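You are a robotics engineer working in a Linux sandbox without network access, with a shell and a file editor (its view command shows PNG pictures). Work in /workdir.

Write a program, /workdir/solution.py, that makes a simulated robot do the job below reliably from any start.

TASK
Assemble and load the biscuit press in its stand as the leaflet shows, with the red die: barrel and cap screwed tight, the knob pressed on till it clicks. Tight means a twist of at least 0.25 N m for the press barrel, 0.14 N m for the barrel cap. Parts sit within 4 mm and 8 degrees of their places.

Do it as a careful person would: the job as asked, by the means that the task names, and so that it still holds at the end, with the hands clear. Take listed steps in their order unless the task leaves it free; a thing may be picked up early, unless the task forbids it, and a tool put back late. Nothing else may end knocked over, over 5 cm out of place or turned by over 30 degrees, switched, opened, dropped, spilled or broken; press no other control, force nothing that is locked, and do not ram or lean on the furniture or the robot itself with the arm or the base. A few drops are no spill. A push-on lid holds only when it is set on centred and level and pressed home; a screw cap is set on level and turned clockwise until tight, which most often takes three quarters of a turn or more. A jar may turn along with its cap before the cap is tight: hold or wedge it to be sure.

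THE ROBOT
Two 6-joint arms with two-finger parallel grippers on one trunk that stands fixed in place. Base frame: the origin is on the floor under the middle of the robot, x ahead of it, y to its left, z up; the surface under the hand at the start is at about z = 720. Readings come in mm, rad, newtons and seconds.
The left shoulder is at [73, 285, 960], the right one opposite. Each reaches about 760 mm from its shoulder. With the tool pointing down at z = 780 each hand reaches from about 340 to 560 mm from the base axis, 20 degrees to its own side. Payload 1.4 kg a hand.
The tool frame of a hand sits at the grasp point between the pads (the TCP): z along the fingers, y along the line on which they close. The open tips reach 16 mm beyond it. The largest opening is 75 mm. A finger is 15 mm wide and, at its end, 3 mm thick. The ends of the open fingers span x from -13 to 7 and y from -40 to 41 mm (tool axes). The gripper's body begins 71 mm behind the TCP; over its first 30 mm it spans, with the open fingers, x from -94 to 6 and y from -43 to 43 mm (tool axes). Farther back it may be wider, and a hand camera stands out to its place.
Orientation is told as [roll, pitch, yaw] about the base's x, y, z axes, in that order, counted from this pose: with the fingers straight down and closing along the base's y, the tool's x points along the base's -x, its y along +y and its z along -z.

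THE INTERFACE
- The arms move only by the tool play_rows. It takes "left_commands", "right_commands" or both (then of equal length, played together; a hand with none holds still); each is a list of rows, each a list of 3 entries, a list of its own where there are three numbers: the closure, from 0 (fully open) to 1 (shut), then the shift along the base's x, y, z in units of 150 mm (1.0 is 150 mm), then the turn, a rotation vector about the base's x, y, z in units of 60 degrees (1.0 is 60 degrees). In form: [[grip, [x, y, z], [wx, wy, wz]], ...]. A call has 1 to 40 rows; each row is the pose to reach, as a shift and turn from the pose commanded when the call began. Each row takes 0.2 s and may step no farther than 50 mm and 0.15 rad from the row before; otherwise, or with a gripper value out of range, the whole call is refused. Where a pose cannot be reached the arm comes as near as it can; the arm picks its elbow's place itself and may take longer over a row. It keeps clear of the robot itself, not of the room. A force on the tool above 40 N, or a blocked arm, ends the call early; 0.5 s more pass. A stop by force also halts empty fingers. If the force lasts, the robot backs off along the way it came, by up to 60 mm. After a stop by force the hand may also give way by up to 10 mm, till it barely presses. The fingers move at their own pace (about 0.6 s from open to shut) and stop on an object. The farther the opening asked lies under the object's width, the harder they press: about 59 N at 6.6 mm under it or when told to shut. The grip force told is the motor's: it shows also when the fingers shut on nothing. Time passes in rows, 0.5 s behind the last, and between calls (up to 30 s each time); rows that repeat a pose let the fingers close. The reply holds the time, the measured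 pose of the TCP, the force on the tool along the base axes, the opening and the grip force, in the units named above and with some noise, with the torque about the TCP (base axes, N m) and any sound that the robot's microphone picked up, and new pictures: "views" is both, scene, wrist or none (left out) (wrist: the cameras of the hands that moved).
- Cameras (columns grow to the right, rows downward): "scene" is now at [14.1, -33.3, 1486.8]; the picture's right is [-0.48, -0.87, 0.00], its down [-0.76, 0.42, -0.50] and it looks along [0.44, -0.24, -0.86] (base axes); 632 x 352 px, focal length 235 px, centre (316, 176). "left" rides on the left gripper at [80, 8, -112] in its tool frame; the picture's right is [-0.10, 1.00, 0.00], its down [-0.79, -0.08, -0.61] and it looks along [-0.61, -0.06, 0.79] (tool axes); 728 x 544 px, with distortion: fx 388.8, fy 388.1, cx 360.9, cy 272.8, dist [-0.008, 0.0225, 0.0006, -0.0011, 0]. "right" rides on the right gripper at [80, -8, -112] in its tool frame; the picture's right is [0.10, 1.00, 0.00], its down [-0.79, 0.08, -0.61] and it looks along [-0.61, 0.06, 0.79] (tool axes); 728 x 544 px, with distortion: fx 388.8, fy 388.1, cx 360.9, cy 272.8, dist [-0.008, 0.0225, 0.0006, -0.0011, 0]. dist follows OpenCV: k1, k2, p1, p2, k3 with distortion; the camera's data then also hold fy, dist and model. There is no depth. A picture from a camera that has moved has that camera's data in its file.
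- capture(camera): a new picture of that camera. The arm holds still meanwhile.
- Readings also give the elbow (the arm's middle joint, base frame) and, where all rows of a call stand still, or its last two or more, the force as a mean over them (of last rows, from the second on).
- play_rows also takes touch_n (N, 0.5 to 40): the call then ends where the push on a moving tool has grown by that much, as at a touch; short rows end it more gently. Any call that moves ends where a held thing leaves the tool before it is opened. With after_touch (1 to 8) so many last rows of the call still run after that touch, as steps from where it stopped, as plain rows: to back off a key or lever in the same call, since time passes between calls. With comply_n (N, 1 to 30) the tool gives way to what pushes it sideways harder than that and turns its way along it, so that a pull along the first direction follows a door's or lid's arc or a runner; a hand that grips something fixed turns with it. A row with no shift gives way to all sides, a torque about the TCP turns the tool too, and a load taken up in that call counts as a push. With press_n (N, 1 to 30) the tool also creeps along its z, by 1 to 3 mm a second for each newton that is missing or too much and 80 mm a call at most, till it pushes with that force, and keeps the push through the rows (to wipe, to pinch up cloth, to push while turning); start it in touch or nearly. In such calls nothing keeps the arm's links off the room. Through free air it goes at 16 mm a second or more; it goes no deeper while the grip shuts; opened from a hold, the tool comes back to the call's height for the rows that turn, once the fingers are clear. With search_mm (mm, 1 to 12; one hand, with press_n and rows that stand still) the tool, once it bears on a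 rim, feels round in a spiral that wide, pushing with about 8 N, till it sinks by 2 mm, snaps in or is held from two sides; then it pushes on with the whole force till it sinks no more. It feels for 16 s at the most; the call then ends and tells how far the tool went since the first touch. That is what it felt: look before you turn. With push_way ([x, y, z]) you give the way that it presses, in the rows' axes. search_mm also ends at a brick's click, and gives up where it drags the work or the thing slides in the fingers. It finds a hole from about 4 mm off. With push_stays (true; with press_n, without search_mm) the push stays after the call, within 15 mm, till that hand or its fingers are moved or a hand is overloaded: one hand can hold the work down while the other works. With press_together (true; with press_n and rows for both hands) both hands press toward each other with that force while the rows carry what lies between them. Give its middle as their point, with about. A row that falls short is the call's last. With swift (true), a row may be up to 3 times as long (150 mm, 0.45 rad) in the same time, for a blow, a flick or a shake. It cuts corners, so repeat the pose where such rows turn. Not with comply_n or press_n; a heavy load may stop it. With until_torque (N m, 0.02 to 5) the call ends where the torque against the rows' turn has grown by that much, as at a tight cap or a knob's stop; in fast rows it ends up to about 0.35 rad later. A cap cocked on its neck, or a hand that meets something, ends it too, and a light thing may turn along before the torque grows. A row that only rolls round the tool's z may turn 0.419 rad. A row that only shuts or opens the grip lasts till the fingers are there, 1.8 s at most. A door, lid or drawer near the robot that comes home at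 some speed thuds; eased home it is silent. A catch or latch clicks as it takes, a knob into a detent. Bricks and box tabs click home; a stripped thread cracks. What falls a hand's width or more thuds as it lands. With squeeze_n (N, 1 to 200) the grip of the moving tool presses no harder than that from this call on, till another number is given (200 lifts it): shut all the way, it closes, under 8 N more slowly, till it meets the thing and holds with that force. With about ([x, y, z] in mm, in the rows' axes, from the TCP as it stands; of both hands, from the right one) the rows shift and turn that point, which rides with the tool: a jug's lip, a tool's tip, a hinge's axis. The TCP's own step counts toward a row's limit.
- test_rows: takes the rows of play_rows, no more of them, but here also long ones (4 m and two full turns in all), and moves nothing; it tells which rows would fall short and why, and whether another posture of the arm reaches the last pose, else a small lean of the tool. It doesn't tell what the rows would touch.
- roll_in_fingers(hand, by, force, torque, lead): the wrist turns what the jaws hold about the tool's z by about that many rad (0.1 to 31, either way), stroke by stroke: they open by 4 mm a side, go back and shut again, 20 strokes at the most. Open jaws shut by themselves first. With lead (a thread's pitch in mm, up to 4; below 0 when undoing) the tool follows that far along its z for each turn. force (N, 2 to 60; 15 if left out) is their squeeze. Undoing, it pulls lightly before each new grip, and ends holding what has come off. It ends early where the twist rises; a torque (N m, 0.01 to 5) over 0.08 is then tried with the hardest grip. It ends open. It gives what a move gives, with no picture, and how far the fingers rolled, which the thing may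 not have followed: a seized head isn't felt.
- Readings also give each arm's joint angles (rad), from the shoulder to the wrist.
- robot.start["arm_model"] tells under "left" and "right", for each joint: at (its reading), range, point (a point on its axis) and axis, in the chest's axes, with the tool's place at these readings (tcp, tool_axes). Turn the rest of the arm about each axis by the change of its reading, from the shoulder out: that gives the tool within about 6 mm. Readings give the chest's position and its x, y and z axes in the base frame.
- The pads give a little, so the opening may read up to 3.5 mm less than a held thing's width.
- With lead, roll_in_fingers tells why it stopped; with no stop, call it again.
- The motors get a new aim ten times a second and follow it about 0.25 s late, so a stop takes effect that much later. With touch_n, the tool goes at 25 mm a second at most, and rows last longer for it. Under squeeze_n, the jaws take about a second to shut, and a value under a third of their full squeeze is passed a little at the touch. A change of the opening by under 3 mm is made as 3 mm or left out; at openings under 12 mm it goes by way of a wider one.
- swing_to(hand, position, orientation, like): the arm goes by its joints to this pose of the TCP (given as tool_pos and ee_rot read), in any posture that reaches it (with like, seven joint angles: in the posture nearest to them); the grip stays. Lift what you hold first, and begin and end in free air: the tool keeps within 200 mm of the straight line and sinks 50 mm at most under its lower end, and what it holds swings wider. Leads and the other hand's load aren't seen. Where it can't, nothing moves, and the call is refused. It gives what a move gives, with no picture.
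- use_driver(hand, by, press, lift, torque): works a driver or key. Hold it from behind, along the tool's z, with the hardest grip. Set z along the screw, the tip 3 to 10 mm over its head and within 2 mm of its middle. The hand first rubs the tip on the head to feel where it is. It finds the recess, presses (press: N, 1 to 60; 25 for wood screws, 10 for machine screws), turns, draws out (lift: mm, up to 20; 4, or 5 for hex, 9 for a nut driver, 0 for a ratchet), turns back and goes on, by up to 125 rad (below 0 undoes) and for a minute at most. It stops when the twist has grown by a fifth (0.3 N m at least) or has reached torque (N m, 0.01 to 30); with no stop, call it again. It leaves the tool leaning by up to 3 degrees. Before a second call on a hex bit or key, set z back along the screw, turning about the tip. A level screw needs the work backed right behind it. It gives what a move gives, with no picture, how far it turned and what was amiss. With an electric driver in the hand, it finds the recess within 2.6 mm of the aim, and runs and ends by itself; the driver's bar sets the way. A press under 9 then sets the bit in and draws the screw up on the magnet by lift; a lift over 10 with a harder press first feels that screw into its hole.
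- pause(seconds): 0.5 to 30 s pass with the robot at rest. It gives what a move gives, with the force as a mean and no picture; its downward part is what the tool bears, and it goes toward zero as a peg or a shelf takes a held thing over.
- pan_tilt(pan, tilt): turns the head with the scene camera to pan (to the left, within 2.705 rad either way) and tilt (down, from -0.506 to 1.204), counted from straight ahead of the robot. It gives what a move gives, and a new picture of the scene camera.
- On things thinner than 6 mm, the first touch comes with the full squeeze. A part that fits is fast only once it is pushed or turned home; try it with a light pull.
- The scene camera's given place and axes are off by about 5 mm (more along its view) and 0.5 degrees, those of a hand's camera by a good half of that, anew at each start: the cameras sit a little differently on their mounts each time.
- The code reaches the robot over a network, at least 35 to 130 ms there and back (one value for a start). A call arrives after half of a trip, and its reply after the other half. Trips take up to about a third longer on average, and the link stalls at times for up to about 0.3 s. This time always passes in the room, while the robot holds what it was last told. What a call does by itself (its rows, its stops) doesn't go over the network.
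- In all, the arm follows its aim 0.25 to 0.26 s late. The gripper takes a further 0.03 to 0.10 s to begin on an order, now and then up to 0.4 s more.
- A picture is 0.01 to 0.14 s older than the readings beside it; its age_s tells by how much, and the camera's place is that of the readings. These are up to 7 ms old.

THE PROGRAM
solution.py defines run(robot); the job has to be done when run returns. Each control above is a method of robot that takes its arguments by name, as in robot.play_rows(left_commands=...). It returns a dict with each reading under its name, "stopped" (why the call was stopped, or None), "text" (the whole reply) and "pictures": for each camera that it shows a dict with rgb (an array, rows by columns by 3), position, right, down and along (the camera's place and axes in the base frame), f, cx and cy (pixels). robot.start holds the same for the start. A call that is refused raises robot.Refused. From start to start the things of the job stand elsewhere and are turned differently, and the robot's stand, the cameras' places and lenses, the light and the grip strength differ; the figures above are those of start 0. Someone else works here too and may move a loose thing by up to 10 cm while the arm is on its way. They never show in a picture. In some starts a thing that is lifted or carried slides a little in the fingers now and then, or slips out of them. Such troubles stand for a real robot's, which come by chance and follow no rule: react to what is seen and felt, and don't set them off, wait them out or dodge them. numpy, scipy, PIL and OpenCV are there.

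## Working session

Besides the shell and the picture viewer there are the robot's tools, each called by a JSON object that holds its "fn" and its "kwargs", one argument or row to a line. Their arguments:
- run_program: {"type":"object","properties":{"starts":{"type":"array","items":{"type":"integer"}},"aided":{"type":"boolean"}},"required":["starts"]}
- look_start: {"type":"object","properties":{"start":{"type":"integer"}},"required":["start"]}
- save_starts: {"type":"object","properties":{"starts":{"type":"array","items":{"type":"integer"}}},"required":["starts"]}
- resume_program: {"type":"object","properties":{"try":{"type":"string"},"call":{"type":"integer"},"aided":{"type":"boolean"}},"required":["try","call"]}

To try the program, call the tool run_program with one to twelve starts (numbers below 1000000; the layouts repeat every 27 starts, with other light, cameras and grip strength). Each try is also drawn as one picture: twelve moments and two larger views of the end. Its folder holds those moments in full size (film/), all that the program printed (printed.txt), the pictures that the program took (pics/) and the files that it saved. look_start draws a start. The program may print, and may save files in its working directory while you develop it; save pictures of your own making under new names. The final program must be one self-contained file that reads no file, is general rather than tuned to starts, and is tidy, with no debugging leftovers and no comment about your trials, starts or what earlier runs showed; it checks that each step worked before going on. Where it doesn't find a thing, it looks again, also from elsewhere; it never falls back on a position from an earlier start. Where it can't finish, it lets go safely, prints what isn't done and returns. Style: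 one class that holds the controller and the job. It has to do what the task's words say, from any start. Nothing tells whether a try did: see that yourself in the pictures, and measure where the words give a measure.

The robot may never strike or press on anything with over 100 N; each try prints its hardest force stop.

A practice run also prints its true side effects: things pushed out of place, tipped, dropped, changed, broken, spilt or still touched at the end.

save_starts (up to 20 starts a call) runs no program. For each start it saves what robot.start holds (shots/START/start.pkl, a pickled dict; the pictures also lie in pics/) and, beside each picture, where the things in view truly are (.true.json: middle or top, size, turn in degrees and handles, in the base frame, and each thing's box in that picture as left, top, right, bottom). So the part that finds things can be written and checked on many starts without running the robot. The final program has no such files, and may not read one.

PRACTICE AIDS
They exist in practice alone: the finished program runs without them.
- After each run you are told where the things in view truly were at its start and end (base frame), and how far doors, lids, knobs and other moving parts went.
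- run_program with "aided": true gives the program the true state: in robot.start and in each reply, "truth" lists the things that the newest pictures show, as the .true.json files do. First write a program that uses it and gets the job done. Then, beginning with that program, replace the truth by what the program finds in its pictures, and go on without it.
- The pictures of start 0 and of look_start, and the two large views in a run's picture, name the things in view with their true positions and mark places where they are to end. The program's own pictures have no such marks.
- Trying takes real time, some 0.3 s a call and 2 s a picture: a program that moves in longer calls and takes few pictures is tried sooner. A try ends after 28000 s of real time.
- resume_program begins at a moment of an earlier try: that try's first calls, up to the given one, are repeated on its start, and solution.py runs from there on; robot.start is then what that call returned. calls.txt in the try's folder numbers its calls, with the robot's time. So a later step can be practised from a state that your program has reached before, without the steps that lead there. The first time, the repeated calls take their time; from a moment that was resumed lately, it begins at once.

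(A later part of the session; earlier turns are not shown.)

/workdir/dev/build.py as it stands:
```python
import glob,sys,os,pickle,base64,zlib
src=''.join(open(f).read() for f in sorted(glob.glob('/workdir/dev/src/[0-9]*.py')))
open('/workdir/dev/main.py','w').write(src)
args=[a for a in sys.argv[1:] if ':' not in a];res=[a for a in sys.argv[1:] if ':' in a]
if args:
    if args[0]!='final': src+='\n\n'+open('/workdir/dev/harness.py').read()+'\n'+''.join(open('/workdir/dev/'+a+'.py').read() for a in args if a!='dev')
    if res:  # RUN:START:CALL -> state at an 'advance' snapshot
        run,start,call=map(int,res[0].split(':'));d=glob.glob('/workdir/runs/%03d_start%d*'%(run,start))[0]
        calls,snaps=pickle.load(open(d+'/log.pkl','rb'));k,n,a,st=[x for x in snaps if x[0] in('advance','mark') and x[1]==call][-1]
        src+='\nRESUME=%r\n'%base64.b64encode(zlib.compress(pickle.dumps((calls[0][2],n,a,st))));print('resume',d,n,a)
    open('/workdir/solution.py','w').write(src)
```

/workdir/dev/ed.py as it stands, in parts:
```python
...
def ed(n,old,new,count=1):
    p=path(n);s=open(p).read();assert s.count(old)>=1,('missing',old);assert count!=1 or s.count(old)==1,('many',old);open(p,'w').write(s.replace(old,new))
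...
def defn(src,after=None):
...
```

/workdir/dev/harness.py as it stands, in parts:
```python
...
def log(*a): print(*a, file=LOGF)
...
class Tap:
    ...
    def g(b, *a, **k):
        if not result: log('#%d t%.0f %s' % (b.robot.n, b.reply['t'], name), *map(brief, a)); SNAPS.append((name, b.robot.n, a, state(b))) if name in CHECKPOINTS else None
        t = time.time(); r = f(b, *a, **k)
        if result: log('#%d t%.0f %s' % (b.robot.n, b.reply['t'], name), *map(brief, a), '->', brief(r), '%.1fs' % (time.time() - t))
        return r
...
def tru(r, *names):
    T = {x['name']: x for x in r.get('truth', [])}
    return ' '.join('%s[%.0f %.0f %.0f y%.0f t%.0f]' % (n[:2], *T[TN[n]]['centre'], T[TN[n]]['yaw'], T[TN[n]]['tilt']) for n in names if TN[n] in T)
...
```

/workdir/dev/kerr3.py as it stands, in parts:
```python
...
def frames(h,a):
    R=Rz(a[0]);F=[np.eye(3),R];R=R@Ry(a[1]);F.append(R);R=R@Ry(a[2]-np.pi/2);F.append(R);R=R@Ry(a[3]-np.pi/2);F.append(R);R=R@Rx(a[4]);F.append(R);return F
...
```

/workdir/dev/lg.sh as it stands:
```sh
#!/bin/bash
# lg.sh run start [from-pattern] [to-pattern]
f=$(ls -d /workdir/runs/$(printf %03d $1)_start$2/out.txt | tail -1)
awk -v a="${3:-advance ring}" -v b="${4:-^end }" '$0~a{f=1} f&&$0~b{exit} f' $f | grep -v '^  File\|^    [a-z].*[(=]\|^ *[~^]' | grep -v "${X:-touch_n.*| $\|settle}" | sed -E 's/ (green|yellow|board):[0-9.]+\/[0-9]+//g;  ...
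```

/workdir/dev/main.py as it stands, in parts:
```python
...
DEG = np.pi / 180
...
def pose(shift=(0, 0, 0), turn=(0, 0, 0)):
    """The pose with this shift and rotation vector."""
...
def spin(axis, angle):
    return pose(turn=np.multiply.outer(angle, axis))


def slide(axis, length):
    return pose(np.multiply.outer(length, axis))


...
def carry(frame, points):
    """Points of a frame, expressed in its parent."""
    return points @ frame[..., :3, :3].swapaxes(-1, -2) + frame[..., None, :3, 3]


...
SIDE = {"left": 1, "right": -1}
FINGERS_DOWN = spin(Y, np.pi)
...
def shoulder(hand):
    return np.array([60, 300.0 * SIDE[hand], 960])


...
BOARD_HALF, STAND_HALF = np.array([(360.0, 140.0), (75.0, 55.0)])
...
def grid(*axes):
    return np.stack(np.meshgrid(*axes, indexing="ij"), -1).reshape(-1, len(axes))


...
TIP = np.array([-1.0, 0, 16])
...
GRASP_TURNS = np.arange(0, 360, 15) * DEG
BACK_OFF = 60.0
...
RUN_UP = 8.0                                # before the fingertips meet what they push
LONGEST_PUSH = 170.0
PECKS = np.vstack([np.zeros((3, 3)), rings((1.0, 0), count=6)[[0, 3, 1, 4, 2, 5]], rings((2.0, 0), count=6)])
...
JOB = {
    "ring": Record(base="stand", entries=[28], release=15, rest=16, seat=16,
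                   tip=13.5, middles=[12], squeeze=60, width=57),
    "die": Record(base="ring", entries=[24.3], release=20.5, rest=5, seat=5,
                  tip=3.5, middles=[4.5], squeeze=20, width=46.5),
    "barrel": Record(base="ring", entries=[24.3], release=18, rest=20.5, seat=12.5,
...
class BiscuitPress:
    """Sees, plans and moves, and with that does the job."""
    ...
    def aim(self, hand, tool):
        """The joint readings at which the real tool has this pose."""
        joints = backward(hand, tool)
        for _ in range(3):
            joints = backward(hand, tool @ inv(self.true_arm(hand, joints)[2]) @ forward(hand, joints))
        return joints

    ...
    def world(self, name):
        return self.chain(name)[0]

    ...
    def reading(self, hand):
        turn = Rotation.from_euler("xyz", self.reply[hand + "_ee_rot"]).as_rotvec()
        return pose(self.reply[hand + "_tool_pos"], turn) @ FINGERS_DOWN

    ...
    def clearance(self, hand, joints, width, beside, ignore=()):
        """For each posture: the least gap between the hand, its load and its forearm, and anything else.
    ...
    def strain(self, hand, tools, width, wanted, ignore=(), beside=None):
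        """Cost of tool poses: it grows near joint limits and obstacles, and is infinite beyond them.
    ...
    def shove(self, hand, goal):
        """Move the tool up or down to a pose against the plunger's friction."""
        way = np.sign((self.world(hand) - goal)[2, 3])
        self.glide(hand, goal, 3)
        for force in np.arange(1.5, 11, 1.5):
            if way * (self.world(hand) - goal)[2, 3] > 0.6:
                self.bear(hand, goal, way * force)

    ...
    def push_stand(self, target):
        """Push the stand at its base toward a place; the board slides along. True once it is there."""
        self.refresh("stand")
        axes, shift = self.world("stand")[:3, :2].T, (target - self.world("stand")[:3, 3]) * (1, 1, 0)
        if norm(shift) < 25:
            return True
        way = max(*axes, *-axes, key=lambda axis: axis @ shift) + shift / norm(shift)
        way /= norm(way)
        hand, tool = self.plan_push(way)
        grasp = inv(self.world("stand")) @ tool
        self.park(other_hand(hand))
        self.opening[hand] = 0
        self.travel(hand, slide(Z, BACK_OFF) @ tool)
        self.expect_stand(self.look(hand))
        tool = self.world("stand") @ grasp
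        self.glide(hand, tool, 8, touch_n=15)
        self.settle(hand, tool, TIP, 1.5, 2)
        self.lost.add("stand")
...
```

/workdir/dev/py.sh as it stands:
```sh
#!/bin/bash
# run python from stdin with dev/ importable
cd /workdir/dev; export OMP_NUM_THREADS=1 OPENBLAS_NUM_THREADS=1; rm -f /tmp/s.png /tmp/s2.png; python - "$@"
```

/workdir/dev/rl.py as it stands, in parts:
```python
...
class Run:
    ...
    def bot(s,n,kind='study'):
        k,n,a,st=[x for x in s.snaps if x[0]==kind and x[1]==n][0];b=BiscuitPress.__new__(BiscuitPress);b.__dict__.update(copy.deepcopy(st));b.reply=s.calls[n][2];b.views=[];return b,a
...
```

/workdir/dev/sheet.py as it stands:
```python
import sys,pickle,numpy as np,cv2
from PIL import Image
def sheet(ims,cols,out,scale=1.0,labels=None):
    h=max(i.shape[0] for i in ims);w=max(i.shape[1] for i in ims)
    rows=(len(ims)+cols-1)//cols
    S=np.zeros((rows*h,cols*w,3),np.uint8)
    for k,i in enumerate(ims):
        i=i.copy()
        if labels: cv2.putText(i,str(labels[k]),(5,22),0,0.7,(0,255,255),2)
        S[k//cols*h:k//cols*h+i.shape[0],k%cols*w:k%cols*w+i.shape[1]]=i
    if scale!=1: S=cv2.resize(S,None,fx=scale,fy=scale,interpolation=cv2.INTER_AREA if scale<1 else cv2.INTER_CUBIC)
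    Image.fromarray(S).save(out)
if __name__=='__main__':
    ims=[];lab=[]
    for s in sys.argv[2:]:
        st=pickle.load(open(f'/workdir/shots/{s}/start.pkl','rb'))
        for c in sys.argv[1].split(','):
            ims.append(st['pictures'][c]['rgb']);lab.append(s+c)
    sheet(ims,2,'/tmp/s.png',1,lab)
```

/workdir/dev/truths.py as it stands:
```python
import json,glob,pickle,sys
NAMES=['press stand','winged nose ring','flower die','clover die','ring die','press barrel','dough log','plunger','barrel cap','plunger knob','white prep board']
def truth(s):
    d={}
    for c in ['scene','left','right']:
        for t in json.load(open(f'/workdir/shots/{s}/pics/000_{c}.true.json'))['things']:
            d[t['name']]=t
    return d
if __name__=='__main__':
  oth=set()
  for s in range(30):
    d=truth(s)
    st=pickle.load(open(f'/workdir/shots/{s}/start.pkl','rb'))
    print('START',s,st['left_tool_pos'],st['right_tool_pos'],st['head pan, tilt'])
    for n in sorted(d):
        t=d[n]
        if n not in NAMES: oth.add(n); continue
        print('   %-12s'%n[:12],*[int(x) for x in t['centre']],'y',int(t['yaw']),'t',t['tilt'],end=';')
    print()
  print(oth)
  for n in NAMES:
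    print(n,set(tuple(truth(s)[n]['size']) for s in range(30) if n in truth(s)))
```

```bash
cd /workdir/dev; W=200 ./lg.sh 30 2 "shift_plunger" | head -70
```

```text
#441 t1067 shift_plunger
#441 t1067 plan_shift plunger -> (left,[ 0.   6.4 62.6]<150,R{cost=1.10}) 1.1s
   #445 look right cap:0.62/1 barrel:0.87/1 plunger:0.54/0
   #448 look right cap:0.58/1 barrel:0.83/1 !plunger:0.35/0
   #452 look right cap:0.65/1 barrel:0.88/2
      #457 bear 6.0 0.00 F [0.0, 0.8, 6.8] M [0.08, 0.03, 0.0] off [-2.5 -1.2 -1.5] [-0.4  1.2  0.3] z 871.3 dyaw 0.43  st[558 150 744 y-139 t0] kn[635 89 744 y116 t0] pl[558 150 862 y152 t0] 
#457 t1100 brace right R{cost=1.10} -> None 28.9s
   #459 look left stand:0.48/0 cap:0.91/2 barrel:0.75/2 ring:0.93/1 plunger:0.67/1
   #464 left 1 {'squeeze_n': 40} F [0.0, 1.3, 2.0] M [-0.03, 0.13, -0.07] w 8.8 41.3 | 
      #467 bear -1.5 0.00 F [0.7, 0.6, -2.3] M [0.03, 0.03, -0.03] off [ 0.4 -0.4 -4.7] [ 0.1  0.6 -0.1] z 905.5 dyaw -0.04  st[558 150 744 y-139 t0] kn[635 89 744 y116 t0] pl[558 150 873 y152 t1] 
      #468 bear -3.0 0.00 F [1.8, 0.3, -2.3] M [0.03, 0.02, -0.03] off [ 0.5 -0.3 -2.5] [-0.   0.4  0. ] z 907.7 dyaw 0.16  st[558 150 744 y-139 t0] kn[635 89 744 y116 t0] pl[558 150 875 y151 t0] 
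      #469 bear -4.5 0.00 F [1.9, 0.6, -2.7] M [0.06, 0.07, -0.02] off [ 0.3 -0.3  1.6] [-0.3 -0.1  0. ] z 911.8 dyaw -0.03  st[558 150 744 y-139 t0] kn[635 89 744 y116 t0] pl[558 150 879 y151 t0] 
#476 t1138 check_seat left plunger 88.05
   #477 look left cap:0.83/0 plunger:0.74/0
#477 t1138 advance knob
#477 t1138 plan knob -> R{hand=left cost=8.41 spots=()} 1.0s
#477 t1138 pick knob R{hand=left cost=8.41 spots=()}
   #479 look left stand:0.71/5 knob:0.76/2 cap:0.63/1 barrel:0.67/3 ring:0.67/4
   #481 look left stand:0.73/1 knob:0.52/1 barrel:0.72/0 ring:0.65/1
   #483 look left stand:0.66/1 knob:0.41/0 barrel:0.71/1 ring:0.90/3
   #486 left 1 {'squeeze_n': 60} F [1.7, -0.5, -0.7] M [0.01, 0.05, 0.01] w 35.0 59.7 | 
   #489 look left stand:0.80/5 knob:0.68/2 barrel:0.68/3 ring:0.62/1
#489 t1160 advance knob
#489 t1160 insert left knob
   #492 look right cap:0.67/0 barrel:0.82/0 plunger:0.60/0
   #495 look right cap:0.67/2 barrel:0.81/1 plunger:0.83/0
   #498 look right cap:0.81/6 barrel:0.87/2 plunger:0.77/0
      #501 bear 1.5 0.00 F [0.7, 0.6, 1.7] M [0.03, 0.0, 0.01] off [-1.1 -0.2  0.3] [-0.2  0.3  0. ] z 873.1 dyaw -0.08  st[558 150 744 y-139 t0] kn[271 372 990 y110 t52] pl[558 150 879 y151 t0] 
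#501 t1191 brace right R{cost=0.96} -> None 39.5s
   #502 right 1 {'squeeze_n': 60} F [0.4, 0.4, 1.2] M [0.04, 0.01, 0.09] w 8.8 59.9 | 
   #505 look left knob:0.62/0 plunger:0.58/0
   #507 look left knob:0.64/0 cap:0.86/0 plunger:0.50/2
      #512 bear 3.0 0.00 F [0.5, -0.4, 0.6] M [-0.02, -0.05, 0.02] off [-2.1  1.6 -6.9] [0.7 0.9 0.1] z 927.1 dyaw 0.22  st[558 150 744 y-139 t0] kn[556 150 915 y44 t2] pl[557 150 878 y151 t0] 
#512 t1213 enter left knob 2.62 66.30 -> True 27.7s
      #513 bear 4.0 0.00 F [1.5, -0.3, 3.1] M [-0.03, -0.03, 0.0] off [ 0.1  0.1 -0.9] [0.1 0.  0.1] z 926.2 dyaw 0.06  st[558 150 744 y-139 t0] kn[557 150 915 y44 t1] pl[557 150 878 y151 t0] 
      #515 bear 6.5 0.00 F [0.8, -1.5, 5.1] M [-0.03, -0.06, -0.01] off [-0.2  0.6 -1.2] [ 0.3 -0.  -0.1] z 925.0 dyaw -0.14  st[558 150 744 y-139 t0] kn[557 150 914 y44 t1] pl[557 150 878 y151 t0] 
      #517 bear 9.0 0.00 F [-0.2, -0.6, 7.4] M [0.01, -0.07, 0.0] off [-0.1  0.8 -1.4] [ 0.3  0.  -0. ] z 923.7 dyaw -0.01  st[558 150 744 y-139 t0] kn[557 150 914 y43 t1] pl[557 150 877 y151 t0] 
      #519 bear 11.5 0.00 F [1.3, -0.1, 11.3] M [-0.01, -0.02, -0.03] off [-0.9  0.3 -1.6] [ 0.2  0.2 -0.2] z 922.1 dyaw -0.17  st[558 150 744 y-139 t0] kn[557 150 914 y43 t1] pl[557 150 877 y151 t0] 
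      #521 bear 14.0 0.00 F [-0.2, -0.3, 13.1] M [-0.06, -0.08, -0.02] off [-0.6  0.3 -1. ] [0.2 0.1 0.1] z 921.1 dyaw 0.06  st[558 150 744 y-139 t0] kn[557 150 914 y43 t1] pl[557 150 877 y151 t0] 
   #523 heard: snap
      #523 bear 16.5 0.00 F [0.6, -0.3, 14.6] M [-0.01, -0.04, -0.03] off [ 0.3  0.4 -1.7] [ 0.3  0.2 -0. ] z 919.4 dyaw -0.02 snap st[558 150 744 y-139 t0] kn[557 150 913 y43 t1] pl[557 150 877 y151 
      #524 bear 0.0 0.00 F [-1.4, -0.4, 1.8] M [0.1, 0.04, -0.01] off [ 2.3 -2.1  6.1] [-0.6 -1.1 -0.3] z 925.5 dyaw -0.34  st[558 150 744 y-139 t0] kn[557 150 913 y43 t1] pl[557 150 877 y151 t1] 
      #530 bear 1.5 0.00 F [0.4, 0.5, 1.6] M [0.02, 0.02, 0.01] off [ 0.6 -0.1  2.2] [ 0.  -0.5 -0.1] z 909.6 dyaw 0.01  st[558 150 744 y-139 t0] kn[557 150 898 y43 t1] pl[558 150 862 y151 t1] 
      #531 bear 3.0 0.00 F [0.9, 0.3, 2.9] M [-0.04, 0.0, 0.0] off [ 0.6 -0.   1.3] [ 0.2 -0.3 -0.1] z 908.7 dyaw -0.03  st[558 150 744 y-139 t0] kn[557 150 897 y43 t1] pl[558 150 861 y151 t1] 
      #532 bear 4.5 0.00 F [-0.7, -0.2, 6.0] M [0.01, 0.12, -0.03] off [ 0.5 -0.1  1.3] [ 0.2 -0.2  0. ] z 908.7 dyaw 0.11  st[558 150 744 y-139 t0] kn[557 150 898 y43 t1] pl[558 150 862 y151 t1] 
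      #534 bear 6.0 0.00 F [0.5, -0.1, 7.5] M [0.02, 0.09, -0.04] off [0.2 0.5 0.9] [ 0.2 -0.1  0.1] z 908.3 dyaw 0.10  st[558 150 744 y-139 t0] kn[557 150 898 y43 t1] pl[557 150 862 y151 t1] 
      #536 bear 7.5 0.00 F [0.9, 0.0, 8.8] M [0.01, 0.05, 0.02] off [ 0.1  0.7 -0.1] [ 0.3 -0.   0.2] z 907.3 dyaw 0.06  st[558 150 744 y-139 t0] kn[557 151 898 y43 t1] pl[557 150 862 y151 t1] 
#536 t1246 click_on left -> True 89.5s
#539 t1250 check_seat left knob 54 2.62
   #540 look left knob:0.70/2 cap:0.79/3
#540 t1251 advance knob
   in_place knob True xy [-0.   0.3] h 54.0 lean 0.3 st[558 150 744 y-139 t0] kn[558 150 898 y43 t0] pl[558 150 862 y151 t0]
#540 t1251 withdraw
```

```bash
cd /workdir/dev; grep -n "advance knob" /workdir/runs/030_start25/out.txt /workdir/runs/030_start52/out.txt; ./py.sh <<'E'
from rl import *
r=Run(30,25);n=[x[1] for x in r.snaps if x[0]=='advance' and x[2][0]=='knob'][0]
b,_=r.bot(n,'advance')
place=b.world('stand')[:3,3];gap=max(((shoulder(h)-place)*(1,1,0) for h in SIDE),key=norm);shift=gap*(1-705/norm(gap));print(place,gap,norm(gap),shift)
axes=b.world('stand')[:3,:2].T
def opts(b,way,L):
    stand=b.world('stand')
    spot=stand[:3,3]+8*Z-(1/(abs(way@stand[:3,:2])/STAND_HALF).max()+RUN_UP)*way
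    G=grid(GRASP_TURNS,np.array([10,15,20,30,45])*DEG,GRASP_TURNS);headings,tilts,rolls=G.T
    tools=pose(spot)@spin(Z,headings)@spin(Y,-tilts)@spin(Z,rolls)@FINGERS_DOWN@pose(-TIP)
    for hand in SIDE:
        cs=[b.strain(hand,sh@tools,0,16,ig) for sh,ig in ((slide(Z,BACK_OFF),[]),(pose(),['stand']),(slide(way,L),['stand',*JOB]))]
        c=sum(cs);print(hand,'spot',spot,[np.isfinite(x).sum() for x in cs],np.isfinite(c).sum())
        for i in np.argsort(c)[:6]:
            if np.isfinite(c[i]): print('   c %.1f'%c[i],[round(x[i],1) for x in cs],G[i]/DEG,'z.way %.2f'%(tools[i,:3,2]@way),'x',tools[i,:3,0].round(2).tolist(),'J',(b.aim(hand,tools[i])/DEG).round())
np.set_printoptions(precision=2)
for w in (max(*axes,*-axes,key=lambda a:a@shift)+shift/norm(shift),max(*axes,*-axes,key=lambda a:a@shift)):
    w=w/norm(w);print('way',w);opts(b,w,130)
way=max(*axes,*-axes,key=lambda a:a@shift)+shift/norm(shift);way/=norm(way)
b.home=Record(stand=place,board=b.world('board'));b.frames['board']=slide(way,110)@b.frames['board'];print('back');opts(b,-way,130)
E
```

```text
/workdir/runs/030_start25/out.txt:237:#442 t1053 advance knob
/workdir/runs/030_start52/out.txt:245:#445 t1017 advance knob
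[ 562.6 -344.4  729.6] [-502.6  644.4    0. ] 817.2179823501227 [-69.   88.5   0. ]
way [-0.85  0.53  0.  ]
left spot [ 637.44 -390.65  737.38] [np.int64(0), np.int64(0), np.int64(0)] 0
right spot [ 637.44 -390.65  737.38] [np.int64(26), np.int64(12), np.int64(1248)] 10
   c 2.8 [np.float64(1.1), np.float64(0.9), np.float64(0.8)] [ 30.  45. 345.] z.way -0.34 x [-0.72, -0.12, -0.68] J [-16.  64.  69.  12.  30.  24.]
   c 4.0 [np.float64(1.8), np.float64(1.5), np.float64(0.7)] [ 15.  45. 315.] z.way -0.49 x [-0.67, 0.55, -0.5] J [-17.  61.  78.  -0.  21. -19.]
   c 4.5 [np.float64(1.9), np.float64(1.9), np.float64(0.7)] [30. 45.  0.] z.way -0.34 x [-0.61, -0.35, -0.71] J [-15.  62.  72.  10.  30.  38.]
   c 6.8 [np.float64(3.7), np.float64(3.0), np.float64(0.2)] [ 15.  30. 315.] z.way -0.34 x [-0.77, 0.52, -0.35] J [-14.  69.  52.  31.  13. -16.]
   c 7.2 [np.float64(4.3), np.float64(2.7), np.float64(0.3)] [ 15.  30. 330.] z.way -0.34 x [-0.85, 0.29, -0.43] J [-13.  69.  51.  31.  13.  -2.]
   c 13.3 [np.float64(7.9), np.float64(5.4), np.float64(0.0)] [  0.  15. 255.] z.way -0.22 x [0.25, 0.97, 0.07] J [-14.  72.  45.  48.   3. -89.]
way [-0.98  0.2   0.  ]
left spot [ 643.98 -360.83  737.22] [np.int64(0), np.int64(0), np.int64(0)] 0
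right spot [ 643.98 -360.83  737.22] [np.int64(18), np.int64(3), np.int64(1302)] 1
   c 4.1 [np.float64(2.0), np.float64(1.7), np.float64(0.4)] [ 30.  45. 300.] z.way -0.53 x [-0.74, 0.57, -0.35] J [-16.  67.  65.  12.  30. -21.]
back
left spot [ 394.27 -240.22  738.03] [np.int64(123), np.int64(122), np.int64(0)] 0
right spot [ 394.27 -240.22  738.03] [np.int64(1183), np.int64(757), np.int64(1459)] 657
   c 0.0 [np.float64(0.0), np.float64(0.0), np.float64(0.0)] [ 0. 10. 90.] z.way 0.15 x [-0.0, -1.0, -0.0] J [ 19.  30. 125.  14.  -4.  74.]
   c 0.0 [np.float64(0.0), np.float64(0.0), np.float64(0.0)] [  0.  10. 105.] z.way 0.15 x [0.25, -0.97, 0.04] J [ 20.  29. 128.  13.  -4.  88.]
   c 0.0 [np.float64(0.0), np.float64(0.0), np.float64(0.0)] [ 0. 15. 30.] z.way 0.22 x [-0.84, -0.5, -0.22] J [ 15.  31. 123.  11.  -4.  19.]
   c 0.0 [np.float64(0.0), np.float64(0.0), np.float64(0.0)] [ 0. 15. 45.] z.way 0.22 x [-0.68, -0.71, -0.18] J [ 16.  30. 124.  10.  -5.  32.]
   c 0.0 [np.float64(0.0), np.float64(0.0), np.float64(0.0)] [ 0. 15. 60.] z.way 0.22 x [-0.48, -0.87, -0.13] J [ 18.  30. 126.   9.  -5.  46.]
   c 0.0 [np.float64(0.0), np.float64(0.0), np.float64(0.0)] [ 0. 15. 75.] z.way 0.22 x [-0.25, -0.97, -0.07] J [ 19.  29. 128.   8.  -6.  59.]
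```

```bash
cd /workdir/dev; ./py.sh <<'E'
from ed import *
defn('''
    def plan_push(self, wanted):
        """The hand, the way and the pose just before the stand's base that push it about in the wanted direction."""
        headings, tilts, rolls = grid(GRASP_TURNS, np.array([10, 15, 20, 30]) * DEG, GRASP_TURNS).T
        leaning = spin(Z, headings) @ spin(Y, -tilts) @ spin(Z, rolls) @ FINGERS_DOWN @ pose(-TIP)
        stand, options = self.world("stand"), []
        for axis, hand in product(stand[:3, :2].T, SIDE):
            way = axis * np.sign(axis @ wanted) + wanted
            way /= norm(way)
            edge = 1 / (abs(way @ stand[:3, :2]) / STAND_HALF).max()
            tools = pose(stand[:3, 3] + 8 * Z - (edge + RUN_UP) * way) @ leaning[leaning[:, :3, 2] @ way > 0.1]
            stages = (slide(Z, BACK_OFF), []), (pose(), ["stand"]), (slide(way, LONGEST_PUSH), ["stand", *JOB])
            cost = sum(self.strain(hand, shift @ tools, 0, 16, ignore) for shift, ignore in stages)
            cost += 3 * abs(tools[:, 2, 0]) - 2 * tools[:, :3, 2] @ way - 20 * way @ wanted
            options.append((cost.min(), hand, way, tools[cost.argmin()]))
        cost, *plan = min(options, key=lambda option: option[0])
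        if not np.isfinite(cost):
            raise RuntimeError("the stand cannot be moved")
        return plan
''')
ed(8,'''        axes, shift = self.world("stand")[:3, :2].T, (target - self.world("stand")[:3, 3]) * (1, 1, 0)
        if norm(shift) < 25:
            return True
        way = max(*axes, *-axes, key=lambda axis: axis @ shift) + shift / norm(shift)
        way /= norm(way)
        hand, tool = self.plan_push(way)
''','''        shift = (target - self.world("stand")[:3, 3]) * (1, 1, 0)
        if norm(shift) < 25:
            return True
        hand, way, tool = self.plan_push(shift / norm(shift))
''')
ed(8,'''            if way * (self.world(hand) - goal)[2, 3] > 0.6:''','''            if way * (self.world(hand) - goal)[2, 3] > 1.3:''')
ed(4,'LONGEST_PUSH = 170.0','LONGEST_PUSH = 140.0')
E
python build.py; ./py.sh <<'E'
from rl import *
np.set_printoptions(precision=2)
for s in (25,52):
    r=Run(30,s);n=[x[1] for x in r.snaps if x[0]=='advance' and x[2][0]=='knob'][0]
    b,_=r.bot(n,'advance')
    place=b.world('stand')[:3,3];gap=max(((shoulder(h)-place)*(1,1,0) for h in SIDE),key=norm);shift=gap*(1-705/norm(gap))
    t=time.time();h,way,tool=b.plan_push(shift/norm(shift));print(h,way,shift@way,'z',tool[:3,2],'x',tool[:3,0],(b.aim(h,tool)/DEG).round(),b.clearance(h,b.aim(h,tool)[None],0,(b.joints['left'],75),['stand']),time.time()-t)
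    b.home=Record(stand=place,board=b.world('board'));b.frames['board']=slide(way,shift@way)@b.frames['board'];print(norm((b.world('stand')[:3,3]-shoulder('left'))[:2]))
    h,way,tool=b.plan_push(-way);print(h,way,'z',tool[:3,2],'x',tool[:3,0],(b.aim(h,tool)/DEG).round())
E
```

```text
right [-0.23  0.97 -0.  ] 101.95345847275762 z [ 0.43  0.25 -0.87] x [-0.85 -0.19 -0.48] [-17.  59.  71.  28.  21.  31.] [9.74] 0.6025550365447998
725.8412257832507
right [ 0.02 -1.    0.  ] z [ 0.35 -0.35 -0.87] x [-0.71 -0.71 -0.  ] [ 26.  63.  67.  38. -29.  25.]
right [-0.22  0.97  0.  ] 103.87241760093997 z [ 0.43  0.25 -0.87] x [-0.85 -0.19 -0.48] [-17.  59.  70.  28.  21.  31.] [9.29] 0.5991418361663818
726.4503329605013
right [ 0.01 -1.   -0.  ] z [ 0.35 -0.35 -0.87] x [-0.71 -0.71 -0.  ] [ 27.  63.  67.  38. -29.  24.]
```

```bash
cd /workdir/dev; cat >> harness.py <<'E'
_plough = BiscuitPress.plough
def plough(b, hand, tool, way, length):
    _s = b.send
    def s(h, tools, **k):
        r = _s(h, tools, **k); g = carry(b.world(h), TIP[None])[0] - carry(tool, TIP[None])[0]
        log('      #%d plough %.1f side %.1f up %.1f' % (b.robot.n, g @ way, g @ np.cross(Z, way), g[2]), 'F', r[h + '_wrist_force'], 'lead', (b.command[h] - b.reading(h))[:3, 3].round(), tru(r, 'stand', 'cap'))
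        return r
    b.send = s
    try: return _plough(b, hand, tool, way, length)
    finally: del b.send
BiscuitPress.plough = plough
E
python build.py dev 30:25:442
```

```text
resume /workdir/runs/030_start25 442 ('knob',)
```

{"fn": "resume_program", "kwargs": {
  "try": "runs/030_start25",
  "call": 442,
  "aided": true
}}

```text
start 25: the program ran to its end; ended at 1336 s after 181 calls; force stops 0; side effects: none; picture: runs/031_start25/film.png
truly, at the start (base frame, mm): press stand middle [566.0, -344.0, 744.0], turned 170.0 degrees; winged nose ring middle [355.0, 21.0, 740.0], turned -88.0 degrees; flower die middle [427.0, 218.0, 734.0], turned -65.0 degrees; dough log middle [368.0, -309.0, 765.0], turned 64.0 degrees; plunger middle [373.0, -224.0, 763.0], turned 92.0 degrees; press barrel middle [550.0, 59.0, 757.0], turned -67.0 degrees; barrel cap middle [601.0, -145.0, 739.0], turned 107.0 degrees; plunger knob middle [391.0, -144.0, 744.0], turned 30.0 degrees; white prep board middle [505.0, -100.0, 725.0], turned -90.0 degrees; clover die middle [510.0, 165.0, 734.0], turned -90.0 degrees; ring die middle [590.0, 140.0, 734.0], turned -90.0 degrees
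truly, at the end (base frame, mm): press stand middle [552.0, -361.0, 744.0], turned 169.0 degrees; winged nose ring middle [552.0, -361.0, 758.0], turned 168.0 degrees; plunger middle [552.0, -360.0, 862.0], turned -15.0 degrees; press barrel middle [552.0, -361.0, 809.0], turned -2.0 degrees; barrel cap middle [552.0, -361.0, 857.0], turned -138.0 degrees; plunger knob middle [552.0, -360.0, 898.0], turned -33.0 degrees; sugared doughnut middle [528.0, -669.0, 888.0]; clover die middle [502.0, 149.0, 734.0], turned -91.0 degrees; white prep board middle [494.0, -116.0, 725.0], turned -91.0 degrees
truly, parts that move: pasta roller crank turns from 0 (shut) to 360 (open) degrees: -0 at the start, -0 to -0 on the way, -0 at the end; cooking apple basket slides from 0 (shut) to 250 (open) mm: 0 at the start, 0 to 0 on the way, 0 at the end; courgette basket slides from 0 (shut) to 250 (open) mm: 0 at the start, 0 to 0 on the way, 0 at the end
```

```bash
cd /workdir/dev; grep -E "plough|push_stand|click_on|STOP|locate" /workdir/runs/031_start25/out.txt | cut -c1-190
```

```text
#442 t1053 push_stand [ 493.6 -255.9  729.6]
      #448 plough 4.1 side 2.7 up -2.7 F [6.7, -3.2, -2.5] lead [1. 3. 3.] st[566 -344 744 y169 t0] ca[567 -344 857 y-138 t0]
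      #449 plough 5.6 side 3.0 up -2.9 F [0.2, -1.9, 0.5] lead [2. 9. 4.] st[566 -344 744 y169 t0] ca[567 -344 857 y-138 t0]
      #450 plough 6.0 side 2.9 up -2.6 F [1.6, -4.3, -0.5] lead [ 3. 14.  6.] st[566 -344 744 y169 t0] ca[567 -344 857 y-138 t0]
      #451 plough 6.1 side 2.8 up -2.3 F [1.3, -2.9, -1.4] lead [ 3. 19.  7.] st[566 -344 744 y169 t0] ca[567 -344 857 y-138 t0]
      #452 plough 6.4 side 2.7 up -2.6 F [1.9, -5.5, -1.2] lead [ 3. 23.  8.] st[566 -344 744 y169 t0] ca[567 -344 857 y-138 t0]
      #453 plough 6.7 side 3.1 up -2.9 F [-5.2, -2.4, -2.1] lead [ 4. 28. 10.] st[566 -344 744 y169 t0] ca[567 -344 857 y-138 t0]
      #454 plough 7.2 side 2.5 up -2.1 F [1.4, -6.2, -3.4] lead [ 4. 32. 11.] st[566 -344 744 y169 t0] ca[567 -344 857 y-138 t0]
      #455 plough 8.0 side 3.0 up -1.1 F [-0.9, -5.3, -2.5] lead [ 4. 37. 12.] st[566 -344 744 y169 t0] ca[567 -344 857 y-138 t0]
      #456 plough 8.4 side 2.9 up -0.6 F [1.2, -6.3, -2.1] lead [ 5. 42. 12.] st[566 -344 744 y169 t0] ca[567 -344 857 y-138 t0]
      #457 plough 8.9 side 2.4 up -0.3 F [2.5, -8.6, -2.6] lead [ 4. 46. 12.] st[566 -344 744 y169 t0] ca[567 -344 857 y-138 t0]
      #458 plough 9.6 side 3.0 up -0.4 F [-5.6, -5.3, -2.0] lead [ 5. 51. 12.] st[566 -344 744 y169 t0] ca[567 -344 857 y-138 t0]
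      #459 plough 10.1 side 3.0 up 1.1 F [-4.4, -7.4, -2.0] lead [ 5. 55. 11.] st[566 -344 744 y169 t0] ca[567 -344 857 y-138 t0]
      #460 plough 10.4 side 2.7 up 1.0 F [-1.7, -9.4, -0.3] lead [ 5. 60. 11.] st[566 -344 744 y169 t0] ca[567 -344 857 y-138 t0]
      #461 plough 11.0 side 2.5 up 0.9 F [-2.8, -9.8, -1.7] lead [ 5. 64. 11.] st[566 -344 744 y169 t0] ca[567 -344 857 y-138 t0]
      #462 plough 11.1 side 1.9 up 0.9 F [-5.0, -10.6, 1.3] lead [ 4. 69. 10.] st[566 -344 744 y169 t0] ca[567 -344 857 y-138 t0]
      #463 plough 11.5 side 2.0 up 0.6 F [-6.2, -11.5, 0.3] lead [ 4. 73. 10.] st[566 -344 744 y169 t0] ca[567 -344 857 y-138 t0]
      #464 plough 12.0 side 1.8 up 0.2 F [-5.1, -10.9, -0.5] lead [ 3. 78. 11.] st[566 -344 744 y169 t0] ca[567 -344 857 y-138 t0]
      #465 plough 12.4 side 1.4 up 0.6 F [-2.2, -11.7, 0.1] lead [ 2. 82. 10.] st[566 -344 744 y169 t0] ca[567 -344 857 y-138 t0]
      #466 plough 12.6 side 1.6 up 1.1 F [-1.1, -14.1, -2.8] lead [ 1. 86. 10.] st[566 -344 744 y169 t0] ca[567 -343 857 y-138 t0]
      #467 plough 13.1 side 1.1 up 1.2 F [0.5, -15.1, -2.2] lead [-0. 91.  9.] st[566 -343 744 y169 t0] ca[567 -343 857 y-138 t0]
      #468 plough 13.6 side 1.5 up 0.3 F [-4.6, -12.3, -1.2] lead [-1. 95. 10.] st[566 -343 744 y169 t0] ca[567 -343 857 y-138 t0]
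      #469 plough 29.8 side -5.9 up 1.6 F [3.6, -12.1, -3.6] lead [-6. 82.  9.] st[569 -324 744 y170 t0] ca[570 -324 857 y-137 t0]
      #470 plough 43.1 side -10.3 up 3.1 F [3.4, -13.1, -2.1] lead [-14.  78.   7.] st[571 -311 744 y170 t0] ca[571 -311 857 y-137 t0]
      #471 plough 44.1 side -8.9 up 3.7 F [5.6, -13.3, -3.3] lead [-22.  85.   3.] st[571 -311 744 y170 t0] ca[571 -311 857 y-137 t0]
      #472 plough 45.4 side -6.1 up 3.9 F [3.2, -13.2, -1.1] lead [-25.  87.   1.] st[571 -311 744 y170 t0] ca[571 -311 857 y-137 t0]
      #473 plough 46.7 side -5.3 up 3.0 F [2.0, -13.3, -1.2] lead [-29.  90.   1.] st[571 -311 744 y170 t0] ca[571 -311 857 y-137 t0]
      #474 plough 48.1 side -3.2 up 3.5 F [3.6, -14.6, -0.9] lead [-32.  93.  -1.] st[571 -310 744 y170 t0] ca[571 -310 857 y-137 t0]
      #475 plough 48.9 side -3.2 up 3.6 F [6.4, -16.4, -1.8] lead [-35.  96.  -2.] st[571 -310 744 y170 t0] ca[571 -310 857 y-137 t0]
      #476 plough 74.3 side -0.1 up 2.3 F [-3.9, -10.1, 0.4] lead [-30.  77.  -2.] st[568 -285 744 y170 t0] ca[568 -285 857 y-137 t0]
      #477 plough 91.6 side 0.2 up 1.4 F [0.0, -11.4, 0.8] lead [-33.  73.  -4.] st[567 -269 744 y171 t0] ca[567 -269 857 y-136 t0]
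      #478 plough 92.4 side -0.2 up 2.0 F [3.6, -15.0, 0.7] lead [-37.  82.  -7.] st[567 -269 744 y171 t0] ca[566 -268 857 y-136 t1]
      #479 plough 93.5 side -0.1 up 1.7 F [1.7, -15.9, 3.2] lead [-39.  86.  -8.] st[567 -269 744 y171 t0] ca[566 -267 857 y-136 t1]
      #480 plough 110.4 side -1.9 up 1.3 F [1.9, -9.7, 1.8] lead [-39.  73.  -8.] st[565 -250 744 y171 t0] ca[564 -248 857 y-136 t1]
#480 t1091 plough right [ 571.1 -415.1  751. ]<150 [-0.2  1.  -0. ] 109.95 -> 110.37 62.4s
#575 t1277 click_on right -> True 59.7s
#579 t1282 push_stand [ 562.6 -344.4  729.6]
      #584 plough 0.2 side -0.9 up -0.9 F [2.9, 3.2, -1.0] lead [ 0. -7.  1.] st[564 -243 744 y171 t0] ca[564 -243 857 y-136 t0]
      #585 plough 0.4 side -0.6 up -2.0 F [1.5, 3.0, 0.3] lead [  0. -11.   3.] st[564 -243 744 y171 t0] ca[564 -243 857 y-136 t0]
      #586 plough 0.3 side -0.1 up -1.1 F [0.4, 3.0, -2.0] lead [ -0. -16.   3.] st[564 -243 744 y171 t0] ca[564 -243 857 y-136 t0]
      #587 plough 1.3 side 0.1 up -1.9 F [1.5, 4.1, -0.4] lead [ -1. -20.   4.] st[564 -243 744 y171 t0] ca[564 -243 857 y-136 t0]
      #588 plough 1.6 side -0.1 up -2.2 F [-1.6, 2.3, -0.6] lead [ -1. -24.   6.] st[564 -243 744 y171 t0] ca[564 -243 857 y-136 t0]
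      #589 plough 2.0 side 0.3 up -1.8 F [0.5, 5.0, -1.6] lead [ -2. -28.   7.] st[564 -243 744 y171 t0] ca[564 -243 857 y-136 t0]
      #590 plough 2.2 side 0.1 up -1.7 F [0.9, 5.0, -2.7] lead [ -3. -33.   8.] st[564 -243 744 y171 t0] ca[564 -243 857 y-136 t0]
      #591 plough 2.5 side 0.2 up -1.6 F [1.1, 6.6, -2.2] lead [ -3. -37.   9.] st[564 -243 744 y171 t0] ca[564 -243 857 y-136 t0]
      #592 plough 3.3 side -0.1 up -2.0 F [-3.2, 5.6, -2.5] lead [ -4. -41.  11.] st[564 -243 744 y171 t0] ca[564 -243 857 y-136 t0]
      #593 plough 3.8 side 0.1 up -1.0 F [-2.5, 5.5, -1.4] lead [ -4. -45.  11.] st[564 -243 744 y171 t0] ca[564 -243 857 y-136 t0]
      #594 plough 3.8 side 0.6 up -0.4 F [2.4, 9.3, -1.1] lead [ -6. -49.  11.] st[564 -243 744 y171 t0] ca[564 -243 857 y-136 t0]
      #595 plough 4.5 side 0.8 up -0.6 F [2.1, 10.7, -1.2] lead [ -7. -53.  12.] st[564 -243 744 y171 t0] ca[564 -243 857 y-136 t0]
      #596 plough 4.8 side 0.6 up -0.3 F [1.6, 10.6, -2.0] lead [ -8. -57.  12.] st[564 -243 744 y171 t0] ca[564 -243 857 y-136 t0]
      #597 plough 5.2 side 0.1 up -0.2 F [1.2, 9.0, -2.8] lead [ -8. -61.  13.] st[564 -243 744 y171 t0] ca[564 -243 857 y-136 t0]
      #598 plough 5.6 side 0.2 up -0.0 F [1.1, 12.1, -2.9] lead [ -9. -65.  13.] st[564 -243 744 y171 t0] ca[564 -243 857 y-136 t0]
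      #599 plough 6.3 side -0.4 up -0.4 F [-2.1, 9.0, -2.0] lead [ -9. -69.  14.] st[564 -243 744 y171 t0] ca[564 -243 857 y-136 t0]
      #600 plough 6.6 side -0.1 up -0.3 F [-2.0, 11.6, -1.2] lead [-10. -73.  15.] st[564 -243 744 y171 t0] ca[564 -243 857 y-136 t0]
      #601 plough 7.1 side 0.3 up 0.1 F [-0.1, 13.9, -2.4] lead [-11. -77.  15.] st[564 -243 744 y171 t0] ca[564 -243 857 y-136 t0]
      #602 plough 7.7 side 0.2 up 0.1 F [0.5, 13.8, -2.0] lead [-12. -81.  15.] st[564 -243 744 y171 t0] ca[564 -243 857 y-136 t0]
      #603 plough 8.1 side 0.2 up -0.1 F [0.1, 13.6, -1.0] lead [-13. -85.  16.] st[564 -243 744 y171 t0] ca[564 -243 857 y-136 t0]
      #604 plough 8.9 side 0.3 up -0.1 F [1.1, 15.9, -0.6] lead [-14. -89.  16.] st[564 -244 744 y171 t0] ca[564 -243 857 y-136 t0]
      #605 plough 33.4 side 2.7 up 1.5 F [-0.2, 8.6, -2.5] lead [-16. -69.  15.] st[563 -271 744 y170 t0] ca[563 -270 857 y-136 t0]
      #606 plough 38.7 side 3.9 up 2.9 F [4.8, 16.0, -2.2] lead [-22. -78.  12.] st[563 -275 744 y170 t0] ca[563 -274 857 y-137 t0]
      #607 plough 39.4 side 3.2 up 2.4 F [1.1, 15.0, 0.4] lead [-25. -83.  10.] st[563 -275 744 y170 t0] ca[563 -275 857 y-137 t0]
      #608 plough 40.0 side 2.6 up 2.3 F [0.1, 15.3, 0.1] lead [-27. -87.   9.] st[563 -275 744 y170 t0] ca[563 -275 857 y-137 t0]
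      #609 plough 58.0 side 2.8 up 2.5 F [2.7, 11.1, -3.8] lead [-28. -74.   9.] st[562 -294 744 y170 t0] ca[562 -294 857 y-137 t0]
      #610 plough 79.8 side 0.4 up 2.5 F [1.7, 10.4, 1.1] lead [-29. -64.   7.] st[557 -317 744 y169 t0] ca[557 -317 857 y-137 t0]
      #611 plough 80.9 side 0.7 up 2.2 F [1.2, 14.4, 2.4] lead [-33. -76.   3.] st[557 -317 744 y169 t0] ca[557 -317 857 y-137 t0]
      #612 plough 81.5 side 0.6 up 2.3 F [1.8, 15.2, 2.1] lead [-35. -79.   2.] st[557 -317 744 y169 t0] ca[557 -317 857 y-137 t0]
      #613 plough 81.8 side -0.1 up 2.1 F [1.1, 14.4, 2.1] lead [-35. -83.   1.] st[557 -317 744 y169 t0] ca[557 -317 857 y-137 t0]
      #614 plough 82.5 side 0.5 up 2.0 F [1.3, 16.1, 1.6] lead [-37. -87.   1.] st[557 -317 744 y169 t0] ca[557 -317 857 y-137 t0]
      #615 plough 95.7 side 0.6 up 2.0 F [1.9, 12.6, 0.6] lead [-37. -78.   0.] st[556 -331 744 y169 t0] ca[556 -331 857 y-138 t0]
      #616 plough 121.7 side -0.6 up 1.9 F [3.7, 10.2, -0.3] lead [-37. -62.  -1.] st[552 -359 744 y169 t0] ca[552 -358 857 y-138 t0]
#616 t1320 plough right [ 556.6 -176.   751.3]<150 [-0.1 -1.   0. ] 109.98 -> 121.71 55.9s
#622 t1333 push_stand [ 562.6 -344.4  729.6]
```

```bash
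cd /workdir; grep -H "STOP.*left the tool" runs/02[4-8]*/out.txt runs/03*/out.txt | sed -E 's/runs\///; s/\/out.txt//' | cut -c1-220; ls runs | wc -l
```

```text
024_start10:   #36 STOP stopped in row 24 (left hand): the held thing left the tool; the commanded pose is now the measured one | follow < travel < insert < advance < advance < persist < run < body < run < _run_code < _r
025_start10:   #113 STOP stopped in row 12 (right hand): the held thing left the tool; the commanded pose is now the measured one | follow < travel < insert < advance < advance < persist < run < body < run < _run_code < 
025_start10:   #280 STOP stopped in row 12 (right hand): the held thing left the tool; the commanded pose is now the measured one | follow < travel < insert < advance < advance < persist < run < body < run < _run_code < 
025_start17:   #228 STOP stopped in row 4 (left hand): the held thing left the tool; the commanded pose is now the measured one | follow < lift < take < pick < fetch < advance < advance < persist < run < body < run < _ru
025_start17:   #248 STOP stopped in row 4 (left hand): the held thing left the tool; the commanded pose is now the measured one | follow < lift < take < pick < fetch < advance < advance < persist < run < body < run < _ru
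025_start17:   #268 STOP stopped in row 4 (left hand): the held thing left the tool; the commanded pose is now the measured one | follow < lift < take < pick < fetch < advance < advance < persist < run < body < run < _ru
025_start18:   #162 STOP stopped in row 4 (right hand): the held thing left the tool; the commanded pose is now the measured one | follow < lift < take < pick < fetch < advance < advance < persist < run < body < run < _r
025_start19:   #199 STOP stopped in row 8 (left hand): the held thing left the tool; the commanded pose is now the measured one | follow < travel < insert < advance < advance < persist < run < body < run < _run_code < _r
025_start5:   #336 STOP stopped in row 4 (right hand): the held thing left the tool; the commanded pose is now the measured one | follow < lift < take < pick < fetch < advance < advance < persist < run < body < run < _ru
028_start2:   #129 STOP stopped in row 1 (left hand): the held thing left the tool; the commanded pose is now the measured one | look < inspect < take < pick < fetch < advance < advance < persist < run < body < run < _ru
028_start21:   #209 STOP stopped in row 9 (right hand): the held thing left the tool; the commanded pose is now the measured one | follow < travel < insert < advance < advance < persist < run < body < run < _run_code < _
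028_start4:   #286 STOP stopped in row 4 (right hand): the held thing left the tool; the commanded pose is now the measured one | follow < lift < take < pick < fetch < advance < advance < persist < run < body < run < _ru
91
```

```bash
cd /workdir/dev; python build.py dev
```

```text
(no output)
```

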